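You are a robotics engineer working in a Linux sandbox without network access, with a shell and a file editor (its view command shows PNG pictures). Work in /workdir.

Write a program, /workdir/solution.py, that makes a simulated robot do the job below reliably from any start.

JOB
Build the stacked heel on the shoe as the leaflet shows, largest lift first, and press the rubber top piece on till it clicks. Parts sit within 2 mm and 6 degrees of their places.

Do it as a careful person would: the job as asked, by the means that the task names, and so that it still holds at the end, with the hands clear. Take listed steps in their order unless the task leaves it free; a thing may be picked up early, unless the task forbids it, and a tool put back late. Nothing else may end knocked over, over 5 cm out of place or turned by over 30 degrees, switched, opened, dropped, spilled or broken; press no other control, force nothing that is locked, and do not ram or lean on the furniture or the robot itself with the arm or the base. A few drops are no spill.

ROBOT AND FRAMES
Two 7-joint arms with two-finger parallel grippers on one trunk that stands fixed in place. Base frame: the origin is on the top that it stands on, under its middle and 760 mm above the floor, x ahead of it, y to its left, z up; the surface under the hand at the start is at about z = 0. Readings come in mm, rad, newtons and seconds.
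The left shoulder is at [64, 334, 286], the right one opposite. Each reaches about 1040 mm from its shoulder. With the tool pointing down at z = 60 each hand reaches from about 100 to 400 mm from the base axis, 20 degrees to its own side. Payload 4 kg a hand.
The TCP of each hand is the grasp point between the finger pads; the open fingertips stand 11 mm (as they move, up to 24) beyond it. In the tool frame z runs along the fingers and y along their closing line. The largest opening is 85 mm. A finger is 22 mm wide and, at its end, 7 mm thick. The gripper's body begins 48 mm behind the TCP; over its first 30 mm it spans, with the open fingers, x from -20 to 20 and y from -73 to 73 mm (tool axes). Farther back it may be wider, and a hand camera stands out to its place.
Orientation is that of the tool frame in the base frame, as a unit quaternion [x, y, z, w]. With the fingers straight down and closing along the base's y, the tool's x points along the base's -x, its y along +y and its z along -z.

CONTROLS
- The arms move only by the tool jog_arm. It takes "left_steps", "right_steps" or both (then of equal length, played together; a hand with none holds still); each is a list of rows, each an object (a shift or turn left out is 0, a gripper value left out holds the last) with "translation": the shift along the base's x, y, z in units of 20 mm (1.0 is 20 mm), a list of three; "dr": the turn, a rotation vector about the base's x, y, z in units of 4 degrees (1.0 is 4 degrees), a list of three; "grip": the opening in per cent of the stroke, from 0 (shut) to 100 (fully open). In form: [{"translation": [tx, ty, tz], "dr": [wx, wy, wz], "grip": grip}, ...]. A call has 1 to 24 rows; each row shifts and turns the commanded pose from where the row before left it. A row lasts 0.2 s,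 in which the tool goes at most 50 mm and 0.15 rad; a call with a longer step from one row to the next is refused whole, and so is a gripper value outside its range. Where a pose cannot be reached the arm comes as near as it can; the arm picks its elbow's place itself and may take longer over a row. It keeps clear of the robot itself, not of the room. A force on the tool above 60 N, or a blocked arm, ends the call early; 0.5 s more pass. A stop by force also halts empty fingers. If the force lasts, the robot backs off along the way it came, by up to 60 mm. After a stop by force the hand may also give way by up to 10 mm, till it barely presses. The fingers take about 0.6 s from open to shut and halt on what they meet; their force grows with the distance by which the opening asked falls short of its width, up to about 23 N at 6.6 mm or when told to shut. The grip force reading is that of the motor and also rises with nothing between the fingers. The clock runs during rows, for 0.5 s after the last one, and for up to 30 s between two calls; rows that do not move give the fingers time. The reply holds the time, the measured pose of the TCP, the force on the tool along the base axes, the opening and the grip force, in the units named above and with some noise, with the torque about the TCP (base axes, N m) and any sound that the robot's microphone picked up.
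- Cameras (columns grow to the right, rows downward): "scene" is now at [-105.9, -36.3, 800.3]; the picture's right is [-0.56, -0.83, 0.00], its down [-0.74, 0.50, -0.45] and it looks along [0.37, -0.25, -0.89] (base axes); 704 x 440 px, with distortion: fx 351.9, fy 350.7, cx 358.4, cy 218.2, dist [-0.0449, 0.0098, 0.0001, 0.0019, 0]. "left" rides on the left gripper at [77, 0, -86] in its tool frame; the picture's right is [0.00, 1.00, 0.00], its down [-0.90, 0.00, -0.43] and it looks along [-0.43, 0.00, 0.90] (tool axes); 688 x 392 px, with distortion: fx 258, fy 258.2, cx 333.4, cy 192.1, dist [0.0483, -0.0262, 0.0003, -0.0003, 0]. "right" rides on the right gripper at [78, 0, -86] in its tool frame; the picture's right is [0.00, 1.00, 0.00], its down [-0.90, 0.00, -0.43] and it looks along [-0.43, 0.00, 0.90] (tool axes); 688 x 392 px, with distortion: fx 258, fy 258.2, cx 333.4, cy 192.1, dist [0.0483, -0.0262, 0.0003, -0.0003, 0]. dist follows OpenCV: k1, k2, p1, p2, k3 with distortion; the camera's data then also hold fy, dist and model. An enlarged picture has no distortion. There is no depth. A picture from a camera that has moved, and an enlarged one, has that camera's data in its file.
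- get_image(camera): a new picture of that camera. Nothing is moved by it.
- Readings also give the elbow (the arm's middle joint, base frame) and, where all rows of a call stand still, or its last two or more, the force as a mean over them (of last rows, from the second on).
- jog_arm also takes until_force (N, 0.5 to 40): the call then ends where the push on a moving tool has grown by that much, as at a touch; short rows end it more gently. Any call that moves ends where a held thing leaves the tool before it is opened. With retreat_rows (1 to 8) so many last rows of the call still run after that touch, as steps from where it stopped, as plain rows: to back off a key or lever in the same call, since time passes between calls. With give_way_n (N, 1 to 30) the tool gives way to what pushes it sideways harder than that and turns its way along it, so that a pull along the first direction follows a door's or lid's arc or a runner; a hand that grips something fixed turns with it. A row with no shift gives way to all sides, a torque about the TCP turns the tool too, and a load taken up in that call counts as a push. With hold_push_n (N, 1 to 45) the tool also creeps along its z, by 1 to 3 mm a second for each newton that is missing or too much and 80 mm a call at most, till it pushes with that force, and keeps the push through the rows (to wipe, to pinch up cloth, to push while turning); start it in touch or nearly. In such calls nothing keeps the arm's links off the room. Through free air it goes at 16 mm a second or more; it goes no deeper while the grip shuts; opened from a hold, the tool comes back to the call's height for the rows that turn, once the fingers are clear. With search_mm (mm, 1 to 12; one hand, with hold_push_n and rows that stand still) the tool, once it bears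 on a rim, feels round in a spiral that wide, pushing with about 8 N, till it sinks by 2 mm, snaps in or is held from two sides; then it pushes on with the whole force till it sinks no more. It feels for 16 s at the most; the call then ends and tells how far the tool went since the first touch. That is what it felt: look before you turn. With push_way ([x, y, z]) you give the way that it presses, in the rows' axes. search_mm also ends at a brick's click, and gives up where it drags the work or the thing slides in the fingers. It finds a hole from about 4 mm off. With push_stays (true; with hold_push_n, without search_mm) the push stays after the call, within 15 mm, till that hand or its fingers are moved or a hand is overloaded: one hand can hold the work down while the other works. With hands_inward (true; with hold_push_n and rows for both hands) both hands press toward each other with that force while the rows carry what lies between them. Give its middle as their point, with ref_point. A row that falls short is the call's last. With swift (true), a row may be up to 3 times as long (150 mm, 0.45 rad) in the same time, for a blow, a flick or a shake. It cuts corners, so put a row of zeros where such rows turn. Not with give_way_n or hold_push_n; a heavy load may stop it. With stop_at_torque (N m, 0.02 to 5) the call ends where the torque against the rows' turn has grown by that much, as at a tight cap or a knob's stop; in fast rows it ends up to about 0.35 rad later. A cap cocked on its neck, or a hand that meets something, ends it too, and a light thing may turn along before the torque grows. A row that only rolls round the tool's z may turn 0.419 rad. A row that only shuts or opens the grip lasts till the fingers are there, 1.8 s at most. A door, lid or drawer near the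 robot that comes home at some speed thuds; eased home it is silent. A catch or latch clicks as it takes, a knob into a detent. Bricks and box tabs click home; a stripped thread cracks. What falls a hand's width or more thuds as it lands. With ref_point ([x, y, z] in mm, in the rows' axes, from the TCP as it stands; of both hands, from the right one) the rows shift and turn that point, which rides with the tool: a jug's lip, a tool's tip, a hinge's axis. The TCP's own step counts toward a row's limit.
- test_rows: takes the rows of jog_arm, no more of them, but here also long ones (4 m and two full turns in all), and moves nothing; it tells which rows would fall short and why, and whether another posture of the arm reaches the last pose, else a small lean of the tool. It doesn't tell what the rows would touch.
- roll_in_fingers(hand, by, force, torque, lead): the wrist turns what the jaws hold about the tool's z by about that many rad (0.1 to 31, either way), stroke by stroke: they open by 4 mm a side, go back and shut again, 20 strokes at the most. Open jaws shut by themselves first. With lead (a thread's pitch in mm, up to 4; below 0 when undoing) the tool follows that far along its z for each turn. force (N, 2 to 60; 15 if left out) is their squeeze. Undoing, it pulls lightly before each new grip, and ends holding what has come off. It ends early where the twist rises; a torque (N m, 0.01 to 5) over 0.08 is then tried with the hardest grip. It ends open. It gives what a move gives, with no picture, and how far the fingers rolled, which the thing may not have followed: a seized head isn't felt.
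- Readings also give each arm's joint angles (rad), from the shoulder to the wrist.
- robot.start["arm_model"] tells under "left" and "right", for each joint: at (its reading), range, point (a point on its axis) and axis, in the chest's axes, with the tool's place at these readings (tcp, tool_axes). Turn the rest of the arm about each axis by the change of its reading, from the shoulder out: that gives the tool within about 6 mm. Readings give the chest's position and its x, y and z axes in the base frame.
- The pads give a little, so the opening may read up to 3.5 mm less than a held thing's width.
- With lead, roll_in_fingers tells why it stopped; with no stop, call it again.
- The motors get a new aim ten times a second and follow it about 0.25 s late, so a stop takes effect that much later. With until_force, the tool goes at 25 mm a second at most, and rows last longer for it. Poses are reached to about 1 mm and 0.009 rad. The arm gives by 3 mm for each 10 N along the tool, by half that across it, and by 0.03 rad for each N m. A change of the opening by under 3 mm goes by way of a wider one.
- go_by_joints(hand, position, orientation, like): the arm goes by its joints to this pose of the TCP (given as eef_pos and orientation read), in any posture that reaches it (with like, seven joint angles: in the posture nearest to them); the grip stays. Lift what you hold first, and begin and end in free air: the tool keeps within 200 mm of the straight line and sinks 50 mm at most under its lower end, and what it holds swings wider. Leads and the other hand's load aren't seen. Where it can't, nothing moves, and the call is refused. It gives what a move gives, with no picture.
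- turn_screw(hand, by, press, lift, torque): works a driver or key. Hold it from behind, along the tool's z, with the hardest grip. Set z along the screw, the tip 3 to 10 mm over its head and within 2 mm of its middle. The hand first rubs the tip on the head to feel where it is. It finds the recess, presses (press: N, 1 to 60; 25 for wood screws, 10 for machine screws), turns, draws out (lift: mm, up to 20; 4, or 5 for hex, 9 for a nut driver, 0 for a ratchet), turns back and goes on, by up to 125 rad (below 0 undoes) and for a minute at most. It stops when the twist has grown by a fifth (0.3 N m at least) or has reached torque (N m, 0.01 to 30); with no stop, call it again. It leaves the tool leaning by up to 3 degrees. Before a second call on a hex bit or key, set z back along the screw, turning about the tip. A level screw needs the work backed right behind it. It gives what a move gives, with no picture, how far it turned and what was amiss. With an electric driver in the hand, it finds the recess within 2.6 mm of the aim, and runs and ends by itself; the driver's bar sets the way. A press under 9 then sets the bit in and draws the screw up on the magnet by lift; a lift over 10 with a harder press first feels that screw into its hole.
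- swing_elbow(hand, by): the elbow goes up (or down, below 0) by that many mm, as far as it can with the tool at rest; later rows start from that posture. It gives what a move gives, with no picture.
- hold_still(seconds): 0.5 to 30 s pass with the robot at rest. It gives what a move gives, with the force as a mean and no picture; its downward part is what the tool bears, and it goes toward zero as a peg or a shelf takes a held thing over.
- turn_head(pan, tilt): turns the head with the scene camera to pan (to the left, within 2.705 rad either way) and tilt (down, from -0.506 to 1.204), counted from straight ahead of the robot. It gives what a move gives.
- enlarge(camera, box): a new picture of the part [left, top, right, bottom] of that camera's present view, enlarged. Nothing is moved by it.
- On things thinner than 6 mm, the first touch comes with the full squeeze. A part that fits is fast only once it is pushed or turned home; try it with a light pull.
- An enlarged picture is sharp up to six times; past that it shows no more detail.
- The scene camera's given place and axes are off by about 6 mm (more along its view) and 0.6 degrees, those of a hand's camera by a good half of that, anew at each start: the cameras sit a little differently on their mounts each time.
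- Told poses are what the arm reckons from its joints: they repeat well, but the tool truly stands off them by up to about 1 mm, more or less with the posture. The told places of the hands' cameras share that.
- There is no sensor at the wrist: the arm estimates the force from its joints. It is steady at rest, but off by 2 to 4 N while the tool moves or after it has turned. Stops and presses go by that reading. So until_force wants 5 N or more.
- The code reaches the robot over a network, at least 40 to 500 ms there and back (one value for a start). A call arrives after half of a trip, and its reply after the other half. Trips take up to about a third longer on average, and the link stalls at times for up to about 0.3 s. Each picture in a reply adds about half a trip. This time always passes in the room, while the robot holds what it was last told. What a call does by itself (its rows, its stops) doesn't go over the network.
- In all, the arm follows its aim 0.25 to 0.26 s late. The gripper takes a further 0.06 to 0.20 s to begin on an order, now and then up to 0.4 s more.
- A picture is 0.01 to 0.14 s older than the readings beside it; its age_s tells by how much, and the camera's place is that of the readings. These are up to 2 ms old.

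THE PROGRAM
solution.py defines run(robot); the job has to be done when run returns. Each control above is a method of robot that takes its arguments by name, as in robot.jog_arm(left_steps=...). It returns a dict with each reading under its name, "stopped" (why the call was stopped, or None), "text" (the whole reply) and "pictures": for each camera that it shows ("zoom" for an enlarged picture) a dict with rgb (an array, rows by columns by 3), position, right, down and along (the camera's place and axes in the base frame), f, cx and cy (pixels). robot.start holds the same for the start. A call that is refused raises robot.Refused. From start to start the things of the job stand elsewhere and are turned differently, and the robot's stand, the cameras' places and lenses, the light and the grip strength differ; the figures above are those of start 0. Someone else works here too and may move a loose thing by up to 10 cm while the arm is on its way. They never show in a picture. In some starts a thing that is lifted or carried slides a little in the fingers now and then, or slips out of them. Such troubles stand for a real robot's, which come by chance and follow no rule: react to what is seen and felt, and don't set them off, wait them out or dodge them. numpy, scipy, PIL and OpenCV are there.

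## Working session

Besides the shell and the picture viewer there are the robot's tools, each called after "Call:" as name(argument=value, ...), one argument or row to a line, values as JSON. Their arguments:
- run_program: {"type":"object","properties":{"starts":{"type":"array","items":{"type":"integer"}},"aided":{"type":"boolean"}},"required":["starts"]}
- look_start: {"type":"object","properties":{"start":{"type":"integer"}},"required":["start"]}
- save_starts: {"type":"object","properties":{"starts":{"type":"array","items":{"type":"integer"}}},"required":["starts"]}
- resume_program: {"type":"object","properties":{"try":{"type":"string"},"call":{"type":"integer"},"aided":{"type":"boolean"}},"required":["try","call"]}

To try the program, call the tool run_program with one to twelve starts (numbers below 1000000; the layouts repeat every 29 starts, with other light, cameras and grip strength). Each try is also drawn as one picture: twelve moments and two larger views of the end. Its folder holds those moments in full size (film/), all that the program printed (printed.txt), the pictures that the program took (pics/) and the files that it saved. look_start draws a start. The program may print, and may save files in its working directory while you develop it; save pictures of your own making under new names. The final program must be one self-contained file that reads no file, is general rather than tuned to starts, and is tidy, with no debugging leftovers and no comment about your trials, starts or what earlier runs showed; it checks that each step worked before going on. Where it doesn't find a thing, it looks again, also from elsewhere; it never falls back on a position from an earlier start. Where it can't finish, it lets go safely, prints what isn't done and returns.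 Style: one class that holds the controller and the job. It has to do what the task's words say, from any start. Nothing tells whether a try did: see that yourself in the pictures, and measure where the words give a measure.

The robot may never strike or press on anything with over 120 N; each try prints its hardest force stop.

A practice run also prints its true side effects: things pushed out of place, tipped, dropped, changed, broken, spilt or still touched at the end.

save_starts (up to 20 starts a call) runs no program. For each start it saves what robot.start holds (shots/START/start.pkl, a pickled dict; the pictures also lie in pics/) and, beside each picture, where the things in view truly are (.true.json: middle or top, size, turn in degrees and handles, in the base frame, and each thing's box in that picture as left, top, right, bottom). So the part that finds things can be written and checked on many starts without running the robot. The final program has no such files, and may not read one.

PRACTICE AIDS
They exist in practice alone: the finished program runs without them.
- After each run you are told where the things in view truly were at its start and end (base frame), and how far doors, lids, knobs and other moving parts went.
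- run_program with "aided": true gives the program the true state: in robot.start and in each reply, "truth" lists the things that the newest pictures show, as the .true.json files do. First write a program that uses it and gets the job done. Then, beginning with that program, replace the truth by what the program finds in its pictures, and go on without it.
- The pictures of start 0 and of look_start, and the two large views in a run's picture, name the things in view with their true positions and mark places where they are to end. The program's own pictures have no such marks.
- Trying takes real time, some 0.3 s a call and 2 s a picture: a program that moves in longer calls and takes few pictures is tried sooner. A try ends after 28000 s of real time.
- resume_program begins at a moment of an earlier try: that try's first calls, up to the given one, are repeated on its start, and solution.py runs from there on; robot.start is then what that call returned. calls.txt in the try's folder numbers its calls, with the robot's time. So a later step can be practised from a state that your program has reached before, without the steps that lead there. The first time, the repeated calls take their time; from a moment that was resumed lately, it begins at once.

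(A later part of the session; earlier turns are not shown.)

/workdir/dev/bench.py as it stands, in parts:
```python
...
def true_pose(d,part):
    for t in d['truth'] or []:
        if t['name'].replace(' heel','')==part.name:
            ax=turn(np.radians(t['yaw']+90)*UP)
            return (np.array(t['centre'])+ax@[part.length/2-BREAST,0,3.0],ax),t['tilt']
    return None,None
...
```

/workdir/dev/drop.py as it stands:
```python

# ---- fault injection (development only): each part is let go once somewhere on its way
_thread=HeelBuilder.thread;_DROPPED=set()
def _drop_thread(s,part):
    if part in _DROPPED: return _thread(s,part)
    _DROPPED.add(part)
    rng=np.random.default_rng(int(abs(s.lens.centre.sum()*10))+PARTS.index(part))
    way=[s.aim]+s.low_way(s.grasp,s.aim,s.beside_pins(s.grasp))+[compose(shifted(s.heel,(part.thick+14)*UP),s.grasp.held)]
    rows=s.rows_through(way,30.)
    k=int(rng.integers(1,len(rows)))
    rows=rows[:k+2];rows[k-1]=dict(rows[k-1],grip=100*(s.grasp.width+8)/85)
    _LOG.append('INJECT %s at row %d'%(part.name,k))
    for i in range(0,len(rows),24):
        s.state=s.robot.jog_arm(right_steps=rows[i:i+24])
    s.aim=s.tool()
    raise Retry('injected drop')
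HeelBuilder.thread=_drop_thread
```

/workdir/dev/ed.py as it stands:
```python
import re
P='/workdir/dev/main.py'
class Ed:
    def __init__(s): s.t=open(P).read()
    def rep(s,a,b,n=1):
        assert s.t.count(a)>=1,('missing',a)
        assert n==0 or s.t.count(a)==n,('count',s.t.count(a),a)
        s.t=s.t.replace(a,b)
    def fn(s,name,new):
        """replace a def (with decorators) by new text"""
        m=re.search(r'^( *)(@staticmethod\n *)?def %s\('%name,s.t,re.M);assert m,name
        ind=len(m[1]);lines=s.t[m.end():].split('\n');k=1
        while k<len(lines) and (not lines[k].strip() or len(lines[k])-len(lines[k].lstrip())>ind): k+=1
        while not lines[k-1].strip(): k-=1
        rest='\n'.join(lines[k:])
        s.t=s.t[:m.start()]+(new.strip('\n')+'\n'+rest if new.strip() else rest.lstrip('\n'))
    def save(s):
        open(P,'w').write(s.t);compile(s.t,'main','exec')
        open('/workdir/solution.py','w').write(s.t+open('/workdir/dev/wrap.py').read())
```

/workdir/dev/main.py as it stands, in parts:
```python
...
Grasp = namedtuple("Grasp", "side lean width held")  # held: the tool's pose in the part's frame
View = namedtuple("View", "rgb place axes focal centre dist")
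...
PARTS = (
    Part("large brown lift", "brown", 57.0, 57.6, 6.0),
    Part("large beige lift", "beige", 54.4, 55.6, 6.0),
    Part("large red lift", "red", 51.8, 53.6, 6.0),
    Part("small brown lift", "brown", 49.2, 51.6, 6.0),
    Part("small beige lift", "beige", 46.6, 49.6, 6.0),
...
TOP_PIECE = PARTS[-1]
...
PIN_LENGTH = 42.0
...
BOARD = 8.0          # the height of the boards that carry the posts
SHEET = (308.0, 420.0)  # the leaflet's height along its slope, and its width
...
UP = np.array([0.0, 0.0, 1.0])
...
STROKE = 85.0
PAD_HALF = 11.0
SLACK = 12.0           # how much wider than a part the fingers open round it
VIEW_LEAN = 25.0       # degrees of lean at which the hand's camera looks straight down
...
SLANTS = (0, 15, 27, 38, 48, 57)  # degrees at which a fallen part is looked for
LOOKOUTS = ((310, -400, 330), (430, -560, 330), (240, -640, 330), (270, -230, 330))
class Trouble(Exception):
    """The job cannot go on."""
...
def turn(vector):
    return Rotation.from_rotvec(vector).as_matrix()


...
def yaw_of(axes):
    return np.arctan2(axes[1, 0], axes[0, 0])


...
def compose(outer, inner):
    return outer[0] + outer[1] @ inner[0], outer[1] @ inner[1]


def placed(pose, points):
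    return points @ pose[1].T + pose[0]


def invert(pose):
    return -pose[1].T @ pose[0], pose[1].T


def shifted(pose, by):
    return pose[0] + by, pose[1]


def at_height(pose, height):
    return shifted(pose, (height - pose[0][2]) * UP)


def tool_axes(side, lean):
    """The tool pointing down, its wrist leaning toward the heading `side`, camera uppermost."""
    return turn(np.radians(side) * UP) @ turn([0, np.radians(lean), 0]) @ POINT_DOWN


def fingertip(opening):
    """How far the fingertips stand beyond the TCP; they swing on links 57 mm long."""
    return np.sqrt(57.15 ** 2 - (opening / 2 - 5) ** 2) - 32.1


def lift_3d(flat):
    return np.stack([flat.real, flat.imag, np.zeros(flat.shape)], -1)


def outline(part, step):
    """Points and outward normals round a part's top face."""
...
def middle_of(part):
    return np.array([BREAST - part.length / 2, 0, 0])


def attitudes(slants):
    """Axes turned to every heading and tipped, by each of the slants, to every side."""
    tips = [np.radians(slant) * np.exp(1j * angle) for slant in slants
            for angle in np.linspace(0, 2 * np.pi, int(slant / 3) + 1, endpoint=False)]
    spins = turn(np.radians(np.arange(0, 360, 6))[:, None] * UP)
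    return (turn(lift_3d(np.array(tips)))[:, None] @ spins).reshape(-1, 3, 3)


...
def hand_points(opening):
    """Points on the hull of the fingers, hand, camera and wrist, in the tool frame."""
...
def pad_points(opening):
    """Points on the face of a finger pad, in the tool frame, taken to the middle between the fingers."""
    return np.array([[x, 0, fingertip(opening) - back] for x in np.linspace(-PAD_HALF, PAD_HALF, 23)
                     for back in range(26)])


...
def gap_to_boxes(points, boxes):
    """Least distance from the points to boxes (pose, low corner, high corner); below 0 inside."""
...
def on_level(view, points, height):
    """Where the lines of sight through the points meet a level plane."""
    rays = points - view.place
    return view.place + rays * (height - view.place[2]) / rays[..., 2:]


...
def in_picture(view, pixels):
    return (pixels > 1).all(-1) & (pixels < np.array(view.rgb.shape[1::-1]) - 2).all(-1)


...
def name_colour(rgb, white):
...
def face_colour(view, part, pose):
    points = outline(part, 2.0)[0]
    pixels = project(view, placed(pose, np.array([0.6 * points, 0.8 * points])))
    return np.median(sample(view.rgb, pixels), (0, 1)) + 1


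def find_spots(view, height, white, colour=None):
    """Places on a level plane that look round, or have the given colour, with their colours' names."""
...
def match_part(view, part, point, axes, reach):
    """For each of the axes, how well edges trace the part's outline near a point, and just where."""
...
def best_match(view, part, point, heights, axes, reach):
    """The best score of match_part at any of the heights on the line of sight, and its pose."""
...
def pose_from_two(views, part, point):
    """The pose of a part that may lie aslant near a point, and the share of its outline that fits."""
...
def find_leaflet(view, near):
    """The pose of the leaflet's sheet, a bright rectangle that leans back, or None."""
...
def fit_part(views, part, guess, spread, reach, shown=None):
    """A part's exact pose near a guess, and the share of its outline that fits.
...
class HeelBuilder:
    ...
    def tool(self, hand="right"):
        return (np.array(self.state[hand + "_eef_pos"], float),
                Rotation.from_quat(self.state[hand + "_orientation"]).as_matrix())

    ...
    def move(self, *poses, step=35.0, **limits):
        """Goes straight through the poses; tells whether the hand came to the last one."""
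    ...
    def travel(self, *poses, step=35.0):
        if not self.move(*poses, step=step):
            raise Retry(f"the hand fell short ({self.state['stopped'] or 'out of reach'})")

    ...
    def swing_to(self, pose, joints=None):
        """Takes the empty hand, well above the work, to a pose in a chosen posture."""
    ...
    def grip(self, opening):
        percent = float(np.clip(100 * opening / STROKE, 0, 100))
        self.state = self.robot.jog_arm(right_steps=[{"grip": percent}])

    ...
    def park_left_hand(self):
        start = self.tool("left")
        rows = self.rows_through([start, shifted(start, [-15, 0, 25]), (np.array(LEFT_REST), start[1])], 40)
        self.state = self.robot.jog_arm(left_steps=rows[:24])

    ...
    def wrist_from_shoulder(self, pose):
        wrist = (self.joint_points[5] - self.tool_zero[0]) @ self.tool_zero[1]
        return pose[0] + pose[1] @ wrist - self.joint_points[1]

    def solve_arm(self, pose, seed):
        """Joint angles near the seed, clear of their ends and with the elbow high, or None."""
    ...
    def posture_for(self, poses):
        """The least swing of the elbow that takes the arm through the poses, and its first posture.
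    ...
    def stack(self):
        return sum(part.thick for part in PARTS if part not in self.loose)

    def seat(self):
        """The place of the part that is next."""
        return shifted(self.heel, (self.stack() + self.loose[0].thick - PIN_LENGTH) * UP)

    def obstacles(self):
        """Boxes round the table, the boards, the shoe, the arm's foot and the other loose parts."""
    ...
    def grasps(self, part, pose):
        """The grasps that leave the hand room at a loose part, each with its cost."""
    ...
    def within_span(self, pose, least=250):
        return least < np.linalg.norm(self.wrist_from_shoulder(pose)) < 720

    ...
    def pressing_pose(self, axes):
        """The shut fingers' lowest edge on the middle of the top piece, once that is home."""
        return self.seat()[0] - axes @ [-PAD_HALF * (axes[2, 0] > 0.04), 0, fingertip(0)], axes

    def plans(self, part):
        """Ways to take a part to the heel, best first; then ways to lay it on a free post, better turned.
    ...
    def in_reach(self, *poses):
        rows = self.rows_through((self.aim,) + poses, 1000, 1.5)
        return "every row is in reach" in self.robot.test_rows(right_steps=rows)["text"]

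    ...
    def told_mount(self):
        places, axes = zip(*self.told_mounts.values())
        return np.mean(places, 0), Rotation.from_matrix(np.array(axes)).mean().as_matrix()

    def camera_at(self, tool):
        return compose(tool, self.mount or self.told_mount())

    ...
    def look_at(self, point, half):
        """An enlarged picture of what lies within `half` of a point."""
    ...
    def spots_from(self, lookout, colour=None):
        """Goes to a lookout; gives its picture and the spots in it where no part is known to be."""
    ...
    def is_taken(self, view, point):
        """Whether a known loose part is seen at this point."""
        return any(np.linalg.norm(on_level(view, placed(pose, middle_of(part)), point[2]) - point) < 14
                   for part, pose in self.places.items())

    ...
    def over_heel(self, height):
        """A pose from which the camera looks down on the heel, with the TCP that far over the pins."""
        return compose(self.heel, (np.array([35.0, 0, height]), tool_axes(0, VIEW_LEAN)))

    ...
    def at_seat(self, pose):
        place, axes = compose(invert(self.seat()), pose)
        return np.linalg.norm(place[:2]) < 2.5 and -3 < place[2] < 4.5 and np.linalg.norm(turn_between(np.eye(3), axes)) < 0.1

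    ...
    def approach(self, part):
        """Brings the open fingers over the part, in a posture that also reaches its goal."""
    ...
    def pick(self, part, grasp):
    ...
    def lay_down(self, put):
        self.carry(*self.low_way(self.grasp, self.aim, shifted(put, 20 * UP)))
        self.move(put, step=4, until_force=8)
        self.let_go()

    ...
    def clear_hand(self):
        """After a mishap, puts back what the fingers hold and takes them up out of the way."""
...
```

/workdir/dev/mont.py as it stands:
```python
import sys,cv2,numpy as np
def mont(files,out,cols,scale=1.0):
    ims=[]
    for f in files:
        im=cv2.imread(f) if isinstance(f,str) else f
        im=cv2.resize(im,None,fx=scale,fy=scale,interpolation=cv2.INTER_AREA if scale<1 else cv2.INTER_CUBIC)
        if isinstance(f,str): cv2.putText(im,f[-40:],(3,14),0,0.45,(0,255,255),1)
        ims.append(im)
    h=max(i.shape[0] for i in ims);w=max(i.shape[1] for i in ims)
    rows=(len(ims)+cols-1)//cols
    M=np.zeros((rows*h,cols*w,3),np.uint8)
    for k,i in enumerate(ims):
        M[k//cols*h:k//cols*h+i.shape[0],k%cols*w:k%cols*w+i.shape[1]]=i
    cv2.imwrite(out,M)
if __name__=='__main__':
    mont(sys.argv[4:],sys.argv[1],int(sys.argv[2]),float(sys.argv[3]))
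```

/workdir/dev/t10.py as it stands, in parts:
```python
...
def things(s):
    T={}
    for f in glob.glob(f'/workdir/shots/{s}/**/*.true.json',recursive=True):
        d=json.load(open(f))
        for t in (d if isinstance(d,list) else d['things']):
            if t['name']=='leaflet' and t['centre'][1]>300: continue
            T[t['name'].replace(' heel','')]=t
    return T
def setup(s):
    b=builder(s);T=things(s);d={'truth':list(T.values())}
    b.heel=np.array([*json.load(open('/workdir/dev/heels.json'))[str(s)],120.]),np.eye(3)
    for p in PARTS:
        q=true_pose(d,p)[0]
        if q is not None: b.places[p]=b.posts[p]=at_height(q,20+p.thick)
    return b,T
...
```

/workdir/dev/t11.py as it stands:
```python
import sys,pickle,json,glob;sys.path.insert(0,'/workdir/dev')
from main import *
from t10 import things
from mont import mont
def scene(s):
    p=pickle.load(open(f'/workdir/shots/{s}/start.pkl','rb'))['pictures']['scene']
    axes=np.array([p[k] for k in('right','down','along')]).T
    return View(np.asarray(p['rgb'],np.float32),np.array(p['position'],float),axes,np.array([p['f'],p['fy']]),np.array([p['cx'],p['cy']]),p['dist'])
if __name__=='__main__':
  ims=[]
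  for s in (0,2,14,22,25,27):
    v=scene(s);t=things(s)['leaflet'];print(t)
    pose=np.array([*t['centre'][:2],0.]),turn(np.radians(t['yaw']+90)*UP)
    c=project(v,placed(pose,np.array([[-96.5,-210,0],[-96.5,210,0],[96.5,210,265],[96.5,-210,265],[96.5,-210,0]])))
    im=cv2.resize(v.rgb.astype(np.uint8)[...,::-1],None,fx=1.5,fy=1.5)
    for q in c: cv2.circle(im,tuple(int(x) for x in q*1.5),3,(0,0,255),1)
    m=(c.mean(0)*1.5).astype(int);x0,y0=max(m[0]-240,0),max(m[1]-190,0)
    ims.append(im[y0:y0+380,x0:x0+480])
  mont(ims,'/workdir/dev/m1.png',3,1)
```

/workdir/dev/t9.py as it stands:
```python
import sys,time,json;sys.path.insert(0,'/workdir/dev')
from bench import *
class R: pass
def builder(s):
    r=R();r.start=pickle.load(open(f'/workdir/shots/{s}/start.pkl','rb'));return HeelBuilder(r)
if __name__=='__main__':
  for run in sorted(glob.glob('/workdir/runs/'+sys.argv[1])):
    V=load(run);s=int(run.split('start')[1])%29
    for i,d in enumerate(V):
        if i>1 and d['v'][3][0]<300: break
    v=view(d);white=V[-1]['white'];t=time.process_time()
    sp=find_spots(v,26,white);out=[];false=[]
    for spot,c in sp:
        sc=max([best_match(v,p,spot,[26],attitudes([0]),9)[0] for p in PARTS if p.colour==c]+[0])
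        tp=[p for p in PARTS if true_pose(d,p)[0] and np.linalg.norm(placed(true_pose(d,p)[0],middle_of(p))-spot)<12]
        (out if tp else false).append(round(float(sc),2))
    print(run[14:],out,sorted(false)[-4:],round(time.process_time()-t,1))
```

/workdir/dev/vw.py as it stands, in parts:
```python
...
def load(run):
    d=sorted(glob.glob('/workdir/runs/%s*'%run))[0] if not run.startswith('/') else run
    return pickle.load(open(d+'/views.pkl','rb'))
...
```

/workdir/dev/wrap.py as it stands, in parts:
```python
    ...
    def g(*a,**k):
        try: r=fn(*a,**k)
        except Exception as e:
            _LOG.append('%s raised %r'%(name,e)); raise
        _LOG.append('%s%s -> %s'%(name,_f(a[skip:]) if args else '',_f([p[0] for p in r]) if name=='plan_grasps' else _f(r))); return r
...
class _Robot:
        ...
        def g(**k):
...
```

View /workdir/dev/m1.png

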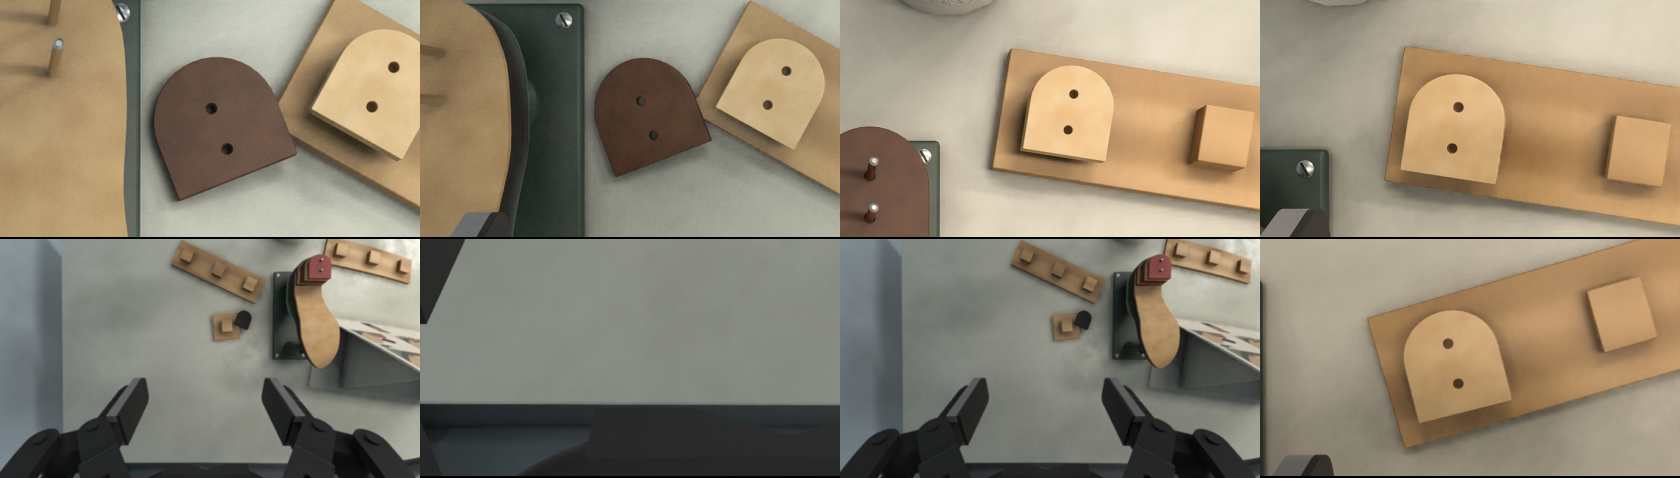

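```bash
cd /workdir/dev && cat > e.py <<'EOF'
from ed import Ed
e=Ed()
e.rep("    print(round(best,3),end=' ')\n","")
e.rep("for by in (step + 1, -step - 1))","for by in (step + 2, -step - 2))")
e.fn('slant_of','')
e.rep('''        self.heel = None
''','''        self.heel = None
        self.leaflet = []            # a box round it, once it is found
''')
e.rep('''TRAVEL_HEIGHT = 215.0  # of the TCP, with the hand empty
''','''LOOK_HEIGHT = 215.0    # of the TCP for a close look
TRAVEL_HEIGHT = 335.0  # of the TCP when the arm swings, clear of the leaflet
''')
e.rep("LOOKOUTS = ((310, -400, 330), (430, -560, 330), (240, -640, 330), (270, -230, 330))",
      "LOOKOUTS = ((310, -400), (430, -560), (240, -640), (270, -230), (270, -60))")
e.rep("self.swing_to((np.array(lookout, float), tool_axes(0, VIEW_LEAN)))","self.swing_to((np.array([*lookout, TRAVEL_HEIGHT]), tool_axes(0, VIEW_LEAN)))")
e.fn('rise','''
    def rise(self):
        if self.aim[0][2] < TRAVEL_HEIGHT - 1:
            self.move(at_height(self.aim, TRAVEL_HEIGHT))
''')
e.rep('''        """Boxes round the table, the boards, the shoe, the arm's foot and the other loose parts."""
        boxes = [((np.zeros(3), np.eye(3)), [-2000, -2000, -100], [2000, 2000, 0]),
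''','''        """Boxes round the table and all on it, but for the part that is being worked on."""
        boxes = [((np.zeros(3), np.eye(3)), [-2000, -2000, -100], [2000, 2000, 0]), *self.leaflet,
                 (at_height(self.heel, 0), [-45, -42, -100], [160, 42, BOARD]),
''')
e.fn('is_taken','''
    def is_new(self, view, point):
        """Whether what is seen at this point is neither the hand, nor the leaflet, nor a known part."""
        hand = [(self.seen, [-40, -76, -150], [28, 76, -40]),
                (self.seen, [-14, 38, -60], [14, 68, 12]), (self.seen, [-14, -68, -60], [14, -38, 12])]
        return gap_to_boxes(np.linspace(view.place, point, 150), hand + self.leaflet) > 0 and all(
            np.linalg.norm(on_level(view, placed(pose, middle_of(part)), point[2]) - point) > 14
            for part, pose in self.places.items())
''')
e.rep("scores[index] > 0.6 and not self.is_taken(view, spot)","scores[index] > 0.6 and self.is_new(view, spot)")
e.rep('''    def survey(self):''','''    def note_leaflet(self):
        picture = self.robot.get_image(camera="scene")["pictures"]["scene"]
        sheet = find_leaflet(plain_view(picture), np.array([*LOOKOUTS[0], 0.0]))
        if sheet is not None:
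            self.leaflet = [(sheet, [0, -SHEET[1] / 2 - 10, -130], [SHEET[0], SHEET[1] / 2 + 10, 15])]

    def survey(self):''')
e.rep('''        self.park_left_hand()
''','''        self.park_left_hand()
        self.note_leaflet()
''')
e.rep('''def project(view, points):''','''def plain_view(picture):
    axes = Rotation.from_matrix(np.array([picture[key] for key in ("right", "down", "along")]).T)
    return View(np.asarray(picture["rgb"], np.float32), np.array(picture["position"], float),
                axes.as_matrix(), np.array([picture["f"], picture.get("fy", picture["f"])]),
                np.array([picture["cx"], picture["cy"]]), picture.get("dist", np.zeros(5)))


def project(view, points):''')
e.fn('view_of','''
    def view_of(self, picture):
        """A picture from the hand's camera, with the camera where it has been measured to sit."""
        view = plain_view(picture)
        self.told_mounts[self.state["time_s"]] = compose(invert(self.tool()), (view.place, view.axes))
        self.seen = compose((view.place, view.axes), invert(self.told_mount()))
        place, axes = self.camera_at(self.seen)
        return view._replace(place=place, axes=axes)
''')
e.fn('inspect','''
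    def inspect(self, part, point):
        """Looks from two sides at what may be the part, however it lies, and notes it if it is."""
        away = self.heel[1][:, 1] * np.sign((point - self.heel[0]) @ self.heel[1][:, 1])
        poses = [at_height((point + [30, 0, 0] + aside * away, tool_axes(0, VIEW_LEAN)), LOOK_HEIGHT)
                 for aside in (-25, 65)]
        while min(gap_to_boxes(placed(pose, hand_points(STROKE)), self.obstacles()) for pose in poses) < 15:
            poses = [shifted(pose, 20 * UP) for pose in poses]
        views = []
        try:
            self.swing_to(at_height(poses[0], TRAVEL_HEIGHT), self.posture_for(poses)[1])
            for pose in poses:
                if not self.in_reach(pose):
                    self.swing_to(at_height(pose, TRAVEL_HEIGHT))
                self.travel(pose)
                views.append(self.look_at(point, 62))
        except Retry:
            return
        pose, share = pose_from_two(views, part, point)
        if share > 0.78 and self.has_colour(views[0], part, pose):
            sunk = placed(pose, outline(part, 4.0)[0] - part.thick * UP)[:, 2].min()
            self.places[part] = shifted(pose, -min(sunk, 0) * UP)

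    def candidates(self, view, spots, part):
        """The points in a lookout's picture that are most like the part, at any slant."""
        matches = [best_match(view, part, spot, (15, 55, 95), attitudes(SLANTS), 9)
                   for spot, colour in spots if colour == part.colour and self.is_new(view, spot)]
        points = []
        for score, pose in sorted(matches, key=lambda match: -match[0]):
            point = placed(pose, middle_of(part))
            if score > 0.5 and self.is_new(view, point) and all(
                    np.linalg.norm(on_level(view, other, point[2]) - point) > 20 for other in points):
                points.append(point)
        return points[:5]
''')
e.fn('search','''
    def search(self, part):
        """Finds a part that has fallen or has been moved."""
        near = self.aim[0][:2]
        for lookout in sorted(LOOKOUTS, key=lambda place: np.linalg.norm(place - near)):
            found = []
            for point in self.candidates(*self.spots_from(lookout, self.colours.get(part)), part):
                view = self.look_at(point, 55)
                _, rough = best_match(view, part, point, range(5, 130, 20), attitudes(SLANTS), 12)
                pose, share = fit_part([view], part, rough, FALLEN, 3)
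                point = placed(pose, middle_of(part))
                if share > 0.6 and self.has_colour(view, part, pose) and self.is_new(view, point):
                    found.append((share, on_level(view, point, max(point[2], part.thick))))
                    if share > 0.9:
                        break
            for _, point in sorted(found, key=lambda find: -find[0]):
                self.inspect(part, point)
                if part in self.places:
                    return
        raise Trouble(f"the {part.name} is not to be seen")
''')
e.rep("(8, 8, 12, 15, 15, 8), 3))","FALLEN, 3))")
e.rep('''
# The sole's edge''','''FALLEN = (8, 8, 12, 15, 15, 8)       # the same for a part that may lie aslant

# The sole's edge''')
e.rep('''    def note_on_post(self''','''    def has_colour(self, view, part, pose):
        return name_colour(face_colour(view, part, pose), self.white) == part.colour

    def note_on_post(self''')
e.rep('''        colour = face_colour(view, part, pose)
        if share > 0.68 and name_colour(colour, self.white) == part.colour:''','''        if share > 0.68 and self.has_colour(view, part, pose):''')
e.rep("self.colours.setdefault(part, colour)","self.colours.setdefault(part, face_colour(view, part, pose))")
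e.rep("self.at_seat(pose) and name_colour(face_colour(view, part, pose), self.white) == part.colour","self.at_seat(pose) and self.has_colour(view, part, pose)")
e.rep("self.swing_to(self.over_heel(100))","self.swing_to(at_height(self.over_heel(0), TRAVEL_HEIGHT))")
e.rep('''    def pick(self, part, grasp):
''','''    def pick(self, part, grasp):
        self.travel(at_height(self.aim, LOOK_HEIGHT))
''')
e.rep('''        scores, middles = match_part(view, part, on_level(view, point, height), axes, reach)
''','''        scores, middles = match_part(view, part, on_level(view, point, height), axes, reach)
        scores = scores * (0.7 + 0.3 * axes[:, 2, 2])
''')
e.rep('''"""The best score of match_part at any of the heights on the line of sight, and its pose."""''','''"""The best score of match_part at any height on the line of sight, and its pose; level ones count more."""''')
e.save()
EOF
python e.py; cat > t14.py <<'EOF'
from t11 import *
from t9 import *
import re
for run in sorted(glob.glob('/workdir/runs/'+sys.argv[1])):
    V=load(run);s=int(run.split('start')[1])%29;b=builder(s);b.white=V[-1]['white'];b.heel=V[-1]['heel']
    sheet=find_leaflet(scene(s),np.array([310,-400,0.]));b.leaflet=[(sheet,[0,-220,-130],[308,220,15])]
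    cur=None;T=things(s);cols={}
    for l in open(run+'/log.txt'):
        m=re.match(r'INJECT (.*) at',l)
        if m: cur=[p for p in PARTS if p.name==m[1]][0]
        m=re.match(r'fit_part\(\(view(\d+)\), ([a-z ]*),',l)
        if m and not cur:
            p=[p for p in PARTS if p.name==m[2]][0];d=V[int(m[1])];tp=true_pose(d,p)[0]
            if tp and in_picture(view(d),project(view(d),tp[0])): cols.setdefault(p,face_colour(view(d),p,tp))
        m=re.search(r'get_image  view(\d+)',l)
        if m and cur:
            d=V[int(m[1])];v=view(d);b.seen=d['tool'];t=time.process_time()
            b.places={p:true_pose({'truth':list(T.values())},p)[0] for p in PARTS[PARTS.index(cur)+1:]}
            th=[t for t in d['truth'] if t['name'].replace(' heel','')==cur.name]
            pts=b.candidates(v,find_spots(v,26,b.white,cols.get(cur)),cur)
            print(s,m[1],cur.name,th and th[0]['centre'],[int(np.linalg.norm(on_level(v,p,th[0]['centre'][2])-th[0]['centre'])) for p in pts] if th else len(pts),round(time.process_time()-t),flush=True)
EOF
(python t14.py '012_start[02]' & python t14.py '012_start1*' ; wait) 2>&1 | sort -n
```

```text
0 102 rubber top piece [306.0, -455.0, 9.0] [1, 143, 608, 552, 575] 4
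0 109 rubber top piece [306.0, -455.0, 9.0] [1, 142, 118, 137, 132] 2
0 111 rubber top piece [306.0, -455.0, 9.0] [0, 158, 79, 140, 114] 3
0 113 rubber top piece [306.0, -455.0, 9.0] [1, 132, 159, 144, 111] 3
0 115 rubber top piece [306.0, -455.0, 9.0] [0, 133, 158, 142, 113] 2
0 117 rubber top piece [306.0, -455.0, 9.0] [1, 159, 79, 132, 145] 4
0 119 rubber top piece [306.0, -455.0, 9.0] [0, 159, 79, 142, 111] 3
0 121 rubber top piece [306.0, -455.0, 9.0] [1, 159, 132, 80, 115] 3
0 13 large brown lift [231.0, -216.0, 3.0] [2] 1
0 26 large beige lift [258.0, -349.0, 90.0] [1, 209, 238, 176, 206] 6
0 39 large red lift [168.0, -31.0, 23.0] [4] 2
0 52 small brown lift [274.0, -327.0, 90.0] [0] 2
0 58 small brown lift [274.0, -327.0, 90.0] [0, 51] 2
0 74 small beige lift [273.0, -329.0, 89.0] [1, 253, 271, 146, 194] 7
0 87 small red lift [272.0, -329.0, 89.0] [2] 2
1 100 rubber top piece [267.0, -497.0, 4.0] [3, 102, 605] 3
1 102 rubber top piece [267.0, -497.0, 4.0] [3, 515, 571, 573, 150] 4
1 13 large brown lift [286.0, -294.0, 3.0] [3] 1
1 19 large brown lift [286.0, -294.0, 3.0] [3, 621] 1
1 32 large beige lift [253.0, -403.0, 89.0] [2, 225, 225, 189, 187] 9
1 45 large red lift [190.0, -74.0, 23.0] [4] 2
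1 58 small brown lift [257.0, -484.0, 3.0] [2, 109] 2
1 71 small beige lift [273.0, -382.0, 89.0] [3, 272, 253, 146, 135] 7
1 84 small red lift [272.0, -374.0, 89.0] [2] 3
2 13 large brown lift [189.0, -301.0, 7.0] [2] 2
10 13 large brown lift [252.0, -306.0, 3.0] [1] 2
10 29 large beige lift [226.0, -434.0, 9.0] [235, 2, 277, 208, 73] 7
11 102 rubber top piece [254.0, -431.0, 4.0] [1, 110, 525, 124, 558] 3
11 13 large brown lift [237.0, -220.0, 3.0] [1] 2
11 19 large brown lift [221.0, -107.0, 20.0] [2] 2
11 35 large beige lift [192.0, -358.0, 87.0] [1, 250, 224, 133, 202] 6
11 48 large red lift [235.0, 13.0, 23.0] [2] 1
11 61 small brown lift [224.0, -327.0, 90.0] [0] 2
11 74 small beige lift [223.0, -338.0, 89.0] [1, 320, 162, 231, 83] 5
11 89 small red lift [216.0, -329.0, 103.0] [0] 2
```

```bash
cd /workdir/dev && cat > e.py <<'EOF'
from ed import Ed
e=Ed()
e.fn('pressing_pose','')
e.rep('''def gap_to_boxes(points, boxes):''','''def touching_pose(point, axes):
    """The tool's pose with the shut fingers' lowest edge on a point."""
    return point - axes @ [-PAD_HALF * (axes[2, 0] > 0.04), 0, fingertip(0)], axes


def gap_to_boxes(points, boxes):''')
e.rep("self.pressing_pose(put[1])","touching_pose(self.seat()[0], put[1])")
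e.rep("self.pressing_pose(self.aim[1])","touching_pose(self.seat()[0], self.aim[1])")
e.rep('''    def in_reach(self''','''    def slides(self, part):
        """Ways to slide a hemmed-in part into the open under the shut fingers, as plans with no grasp."""
        pose, boxes = self.places[part], self.obstacles()
        middle = placed(pose, middle_of(part))
        rim = placed(pose, outline(part, 4.0)[0] - part.thick / 2 * UP)
        shifts = []
        for shift in lift_3d(np.outer([45, 90], np.exp(1j * np.radians(range(0, 360, 15)))).ravel()):
            gaps = [gap_to_boxes(rim + share * shift, boxes[1:]) for share in np.linspace(0, 1, 8)]
            if min(gaps) > min(gaps[0], 0) - 1.5:
                span = np.linalg.norm((middle + shift - self.joint_points[0])[:2])
                shifts.append((min(gaps[-1], 50) + 0.3 * min(span, 270), shift))
        for _, shift in sorted(shifts, key=lambda option: -option[0])[:6]:
            found = []
            for side, lean in product(range(0, 360, 30), (10, 25, 40)):
                start = touching_pose(middle + 8 * shift / np.linalg.norm(shift), tool_axes(side, lean))
                poses = [at_height(start, TRAVEL_HEIGHT), start, shifted(start, shift / 2), shifted(start, shift)]
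                gap = min(gap_to_boxes(placed(pose, hand_points(0)), boxes[1:]) for pose in poses)
                if gap > 2 and all(self.within_span(pose) for pose in poses):
                    swing, joints = self.posture_for(poses)
                    if swing < 1.5:
                        found.append((swing + max(14 - gap, 0) / 4, None, poses[-1], poses, joints))
            yield from (plan[1:] for plan in sorted(found, key=lambda plan: plan[0]))

    def in_reach(self''')
e.rep("from collections import namedtuple\n","from collections import namedtuple\nfrom itertools import chain, product\n")
e.rep("for grasp, goal, poses, joints in self.plans(part):","for grasp, goal, poses, joints in chain(self.plans(part), self.slides(part)):")
e.rep('''            chain = [np.array([heading, 0.6, 0, 1.9, 0, 1.1, seed_roll])]
            for pose in poses:
                chain.append(self.solve_arm(pose, chain[-1]))
                if chain[-1] is None:
                    break
            else:
                swing = max(abs(joints[2]) for joints in chain)
                swing += 0.03 * abs(chain[1][6] - self.state["right_joint angles"][6])
                if swing < best[0]:
                    best = swing, chain[1]''','''            way = [np.array([heading, 0.6, 0, 1.9, 0, 1.1, seed_roll])]
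            for pose in poses:
                way.append(self.solve_arm(pose, way[-1]))
                if way[-1] is None:
                    break
            else:
                swing = max(abs(joints[2]) for joints in way)
                swing += 0.03 * abs(way[1][6] - self.state["right_joint angles"][6])
                if swing < best[0]:
                    best = swing, way[1]''')
e.rep('''    def let_go(self):''','''    def slide(self, part, end):
        """Presses lightly on a part from above and draws it along."""
        top = placed(self.places.pop(part), middle_of(part))
        touch = at_height(self.aim, touching_pose(top, end[1])[0][2])
        self.grip(0)
        self.travel(shifted(touch, 15 * UP))
        self.move(shifted(touch, -6 * UP), step=3, until_force=6)
        self.move(at_height(end, self.aim[0][2]), step=5, hold_push_n=7, push_way=[0, 0, -1])
        self.aim = self.tool()
        self.clear_hand()

    def let_go(self):''')
e.rep('''                grasp, post = self.approach(part)
                self.pick(part, grasp)
                if post:
                    self.lay_down(compose(post, grasp.held))
                    self.places[part] = post
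                    continue''','''                grasp, goal = self.approach(part)
                if grasp is None:
                    self.slide(part, goal)
                    continue
                self.pick(part, grasp)
                if goal:
                    self.lay_down(compose(goal, grasp.held))
                    self.places[part] = goal
                    continue''')
e.save()
EOF
python e.py; cat > t15.py <<'EOF'
from t11 import *
from t10 import *
def withleaf(s):
    b,T=setup(s);t=T['leaflet'];ax=turn(np.radians(t['yaw']+90)*UP)
    b.leaflet=[((np.array([*t['centre'][:2],0.])-97*ax[:,0],ax@turn([0,-np.radians(64),0])),[0,-220,-130],[308,220,15])]
    return b,T
if __name__=='__main__':
  rng=np.random.default_rng(int(sys.argv[1]))
  for n in range(int(sys.argv[2])):
    s=int(rng.integers(29));b,T=withleaf(s);k=int(rng.integers(7));p=PARTS[k]
    if p not in b.places: continue
    for q in PARTS[:k]: b.places.pop(q,None);b.loose.remove(q)
    while True:
        a=rng.uniform(.3,1);c=b.posts[p][0]*(1-a)+a*(b.heel[0]+[58,0,0])+rng.normal(0,30,3);c[2]=p.thick
        pose=c,turn(rng.normal(0,.9)*UP)
        if gap_to_boxes(placed(pose,outline(p,4.)[0]-3*UP),b.obstacles()[1:])>0: break
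    b.places[p]=pose;t=time.process_time()
    pl=next(chain(b.plans(p),b.slides(p)),None)
    print('NONE' if pl is None else 'SLIDE %s'%np.round(pl[2][-1][0]-pl[2][1][0]) if pl[0] is None else ('relay ' if pl[1] else 'direct ')+str(pl[0][:2]),s,k,np.round(c-b.heel[0])[:2],round(np.degrees(yaw_of(pose[1]))),round(time.process_time()-t),flush=True)
EOF
(python t15.py 1 40 & python t15.py 2 40; wait) > o.txt 2>&1; grep -c direct o.txt; grep -v direct o.txt | sort
```

```text
65
NONE 10 3 [-77.   3.] 2 1
NONE 23 4 [61. 66.] 4 5
NONE 28 0 [50. 77.] -23 2
SLIDE [-23.  87.   0.] 28 0 [61. 77.] -74 3
SLIDE [39. 22.  0.] 14 4 [112.  75.] 31 1
relay (180, 15) 1 6 [  26. -126.] 114 2
relay (180, 15) 7 6 [ 66. -88.] 91 1
relay (180, 20) 16 0 [48. 68.] -88 1
relay (180, 25) 21 4 [62. 82.] -94 2
relay (180, 25) 21 6 [ 78. -73.] 74 1
relay (180, 50) 19 5 [ 64. -82.] 66 1
relay (90, 15) 18 2 [ 60. 120.] -111 1
relay (90, 25) 26 0 [ 43. 104.] -10 1
relay (90, 30) 2 4 [58. 98.] -52 1
relay (90, 50) 5 4 [26. 68.] 8 1
```

```bash
cd /workdir/dev && cat > t16.py <<'EOF'
from t15 import *
for s,k,c,a in ((23,4,(61,66),4),(28,0,(50,77),-23)):
    b,T=withleaf(s);p=PARTS[k]
    for q in PARTS[:k]: b.places.pop(q,None);b.loose.remove(q)
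    pose=at_height((b.heel[0]+[*c,0],turn(np.radians(a)*UP)),6);b.places[p]=pose
    print(s,b.heel[0],T['leaflet']['centre'],T['leaflet']['yaw'],b.posts[PARTS[4]][0])
    boxes=b.obstacles();rim=placed(pose,outline(p,4.)[0]-3*UP)
    for d in (45,90): print([round(min(gap_to_boxes(rim+sh*d*np.array([np.cos(h),np.sin(h),0]),boxes[1:]) for sh in np.linspace(0,1,8))) for h in np.radians(range(0,360,15))])
    for lean in (0,10,25,40):
        print(lean,[(round(gap_to_boxes(placed(q,hand_points(0)),boxes[1:])),round(np.linalg.norm(b.wrist_from_shoulder(q)))) for q in [touching_pose(placed(pose,middle_of(p)),tool_axes(side,lean)) for side in range(0,360,30)]])
    print([(round(c,1),g[:2]) for c,g in b.grasps(p,pose)])
EOF
python t16.py
```

```text
23 [ 225. -380.  120.] [407.0, -27.0, 133.0] -91.0 [ 210.8 -239.    26. ]
[0, 0, 0, 0, 0, 0, -1, 0, -5, -5, -5, -5, 0, -5, -9, -13, -11, -10, -9, -10, -10, -10, -10, -6]
[0, 0, -2, -21, -23, -15, -5, -5, -9, -10, -6, -5, 0, -11, -28, -27, -29, -12, -9, -10, -10, -10, -10, -10]
0 [(3, 234), (1, 234), (3, 235), (1, 235), (-7, 235), (-9, 235), (3, 235), (-5, 235), (-10, 234), (2, 234), (5, 234), (2, 234)]
10 [(1, 280), (2, 276), (2, 263), (3, 243), (2, 219), (2, 198), (4, 188), (-1, 193), (-2, 211), (-4, 234), (1, 257), (-3, 273)]
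25 [(-3, 360), (-1, 353), (0, 323), (2, 275), (8, 212), (11, 146), (-7, 102), (-9, 125), (-8, 188), (-9, 254), (-9, 308), (-9, 345)]
40 [(-7, 434), (-51, 425), (-33, 386), (-8, 322), (13, 236), (15, 134), (-20, 34), (-23, 97), (-24, 201), (-10, 294), (-9, 366), (-10, 414)]
[(np.float64(6.0), (-90, -20)), (np.float64(4.5), (90, 20))]
28 [ 225. -330.  120.] [413.0, -4.0, 133.0] -91.0 [ 198.74686434 -188.71330564   26.        ]
[0, -9, -13, -14, -10, -5, -5, -5, -5, -5, -5, -5, -5, -5, -8, -13, -15, -12, -10, -10, -10, -10, -8, -5]
[0, -23, -33, -28, -20, -10, -4, -5, -11, -11, -9, -5, -5, -11, -26, -26, -29, -29, -10, -10, -10, -10, -10, -10]
0 [(16, 236), (13, 236), (9, 236), (11, 236), (-1, 236), (-5, 236), (4, 237), (-10, 237), (5, 237), (15, 236), (17, 236), (14, 236)]
10 [(10, 279), (15, 281), (7, 273), (15, 255), (9, 232), (8, 209), (4, 193), (1, 191), (10, 203), (8, 224), (13, 248), (9, 268)]
25 [(-4, 357), (-2, 361), (-8, 342), (18, 303), (18, 246), (22, 180), (-2, 119), (-11, 107), (1, 157), (-6, 224), (-6, 285), (-4, 331)]
40 [(-27, 430), (-51, 435), (-28, 411), (11, 358), (22, 282), (25, 187), (-9, 82), (-20, 47), (-8, 151), (-7, 251), (-9, 335), (-9, 396)]
[]
```

```bash
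cd /workdir/dev && cat > e.py <<'EOF'
from ed import Ed
e=Ed()
e.fn('make_grasp','''
def make_grasp(part, side, lean, depth):
    """A grasp on the part's flanks, with the pads that deep under its top; side 0 grips it across."""
    axes, rim = tool_axes(side, lean), outline(part, 1.0)[0]
    across = rim @ axes[:, 1]
    middle = np.mean([rim[np.abs(across - end) < 0.3].mean(0) for end in (across.min(), across.max())], 0)
    pad = pad_points(np.ptp(across)) @ axes.T
    height = -depth - pad[:, 2].min()
    touching = np.abs(pad[:, 2] + height + part.thick / 2) < part.thick / 2
    return Grasp(side, lean, np.ptp(across), at_height((middle - pad[touching].mean(0), axes), height))
''')
e.fn('grasps','''
    def grasps(self, part, pose):
        """The grasps that leave the hand room at a loose part, each with its cost."""
        boxes, options = self.obstacles(), []
        deep = part.thick + (1 if part == TOP_PIECE else min(6, PIN_LENGTH - self.stack() - 8))
        for side, lean in product(range(-135, 181, 45), range(0, 56, 5)):
            choices = []
            for depth, cost in ((deep, 0), (part.thick + 1, 0.4), (part.thick - 1, 0.9)):
                grasp = make_grasp(part, side, lean, depth)
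                take = compose(pose, grasp.held)
                if take[1][2, 2] > -0.55 or not self.within_span(take):
                    continue
                hull = np.vstack([hand_points(grasp.width + SLACK), hand_points(grasp.width)])
                tips, body = (gap_to_boxes(placed(take, hull[which]), boxes)
                              for which in (hull[:, 2] > -15, hull[:, 2] <= -15))
                if tips > -6 and body > 3:
                    cost += 0.8 * max(0.9 - tips, 0) + max(14 - body, 0) / 4
                    cost += abs(lean - (25 if depth > part.thick else 15)) / 20
                    cost += 1.2 * (side % 180 > 0) + 2 * (side % 90 > 0) + 0.4 * self.failed.count((side, lean))
                    choices.append((cost, grasp))
            options += sorted(choices, key=first)[:1]
        return options
''')
e.rep("if self.within_span(put) and 0 <= grasp.lean <= 55:","if self.within_span(put) and (goal or grasp.side % 90 == 0):")
e.rep("from itertools import chain, product\n","from itertools import chain, product\nfrom operator import itemgetter\n")
e.rep('''View = namedtuple("View", "rgb place axes focal centre dist")
''','''View = namedtuple("View", "rgb place axes focal centre dist")
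first = itemgetter(0)
''')
import re
e.t=re.sub(r'key=lambda (\w+): \1\[0\]\)','key=first)',e.t)
e.t=re.sub(r'key=lambda (\w+): -\1\[0\]\)','key=first, reverse=True)',e.t)
e.rep('''        for first in range(0, len(rows), 24):
            self.state = self.robot.jog_arm(right_steps=rows[first:first + 24], **limits)''','''        for done in range(0, len(rows), 24):
            self.state = self.robot.jog_arm(right_steps=rows[done:done + 24], **limits)''')
e.save()
EOF
python e.py; python -c "
from main import *
for s in (0,45,90,135,180): g=make_grasp(PARTS[0],s,25,12);print(g.width,g.held[0])
"; (python t15.py 1 40 & python t15.py 2 40; wait) > o.txt 2>&1; grep -c direct o.txt; grep -v direct o.txt | sort; cat main.py wrap.py drop.py > ../solution.py
```

```text
57.0 [12.39507633  0.         10.77028134]
67.94199383420715 [ 2.3662341  -0.65731129  8.20339963]
57.60000000000001 [-4.76230331  5.10501537 10.64668597]
67.58844044361389 [-4.62659511  7.4001405   8.29723437]
57.0 [1.56977865e+00 6.62858308e-16 1.07702813e+01]
64
NONE 10 3 [-77.   3.] 2 1
NONE 23 4 [61. 66.] 4 5
NONE 28 0 [50. 77.] -23 3
SLIDE [-23.  87.   0.] 28 0 [61. 77.] -74 3
relay (-135, 45) 7 6 [ 66. -88.] 91 2
relay (135, 20) 24 2 [-41.  93.] -86 1
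relay (135, 45) 21 4 [62. 82.] -94 2
relay (180, 15) 1 6 [  26. -126.] 114 4
relay (180, 20) 16 0 [48. 68.] -88 2
relay (180, 25) 21 6 [ 78. -73.] 74 2
relay (180, 50) 19 5 [ 64. -82.] 66 1
relay (45, 25) 14 4 [112.  75.] 31 2
relay (90, 15) 18 2 [ 60. 120.] -111 1
relay (90, 25) 26 0 [ 43. 104.] -10 1
relay (90, 30) 2 4 [58. 98.] -52 1
relay (90, 50) 5 4 [26. 68.] 8 1
```

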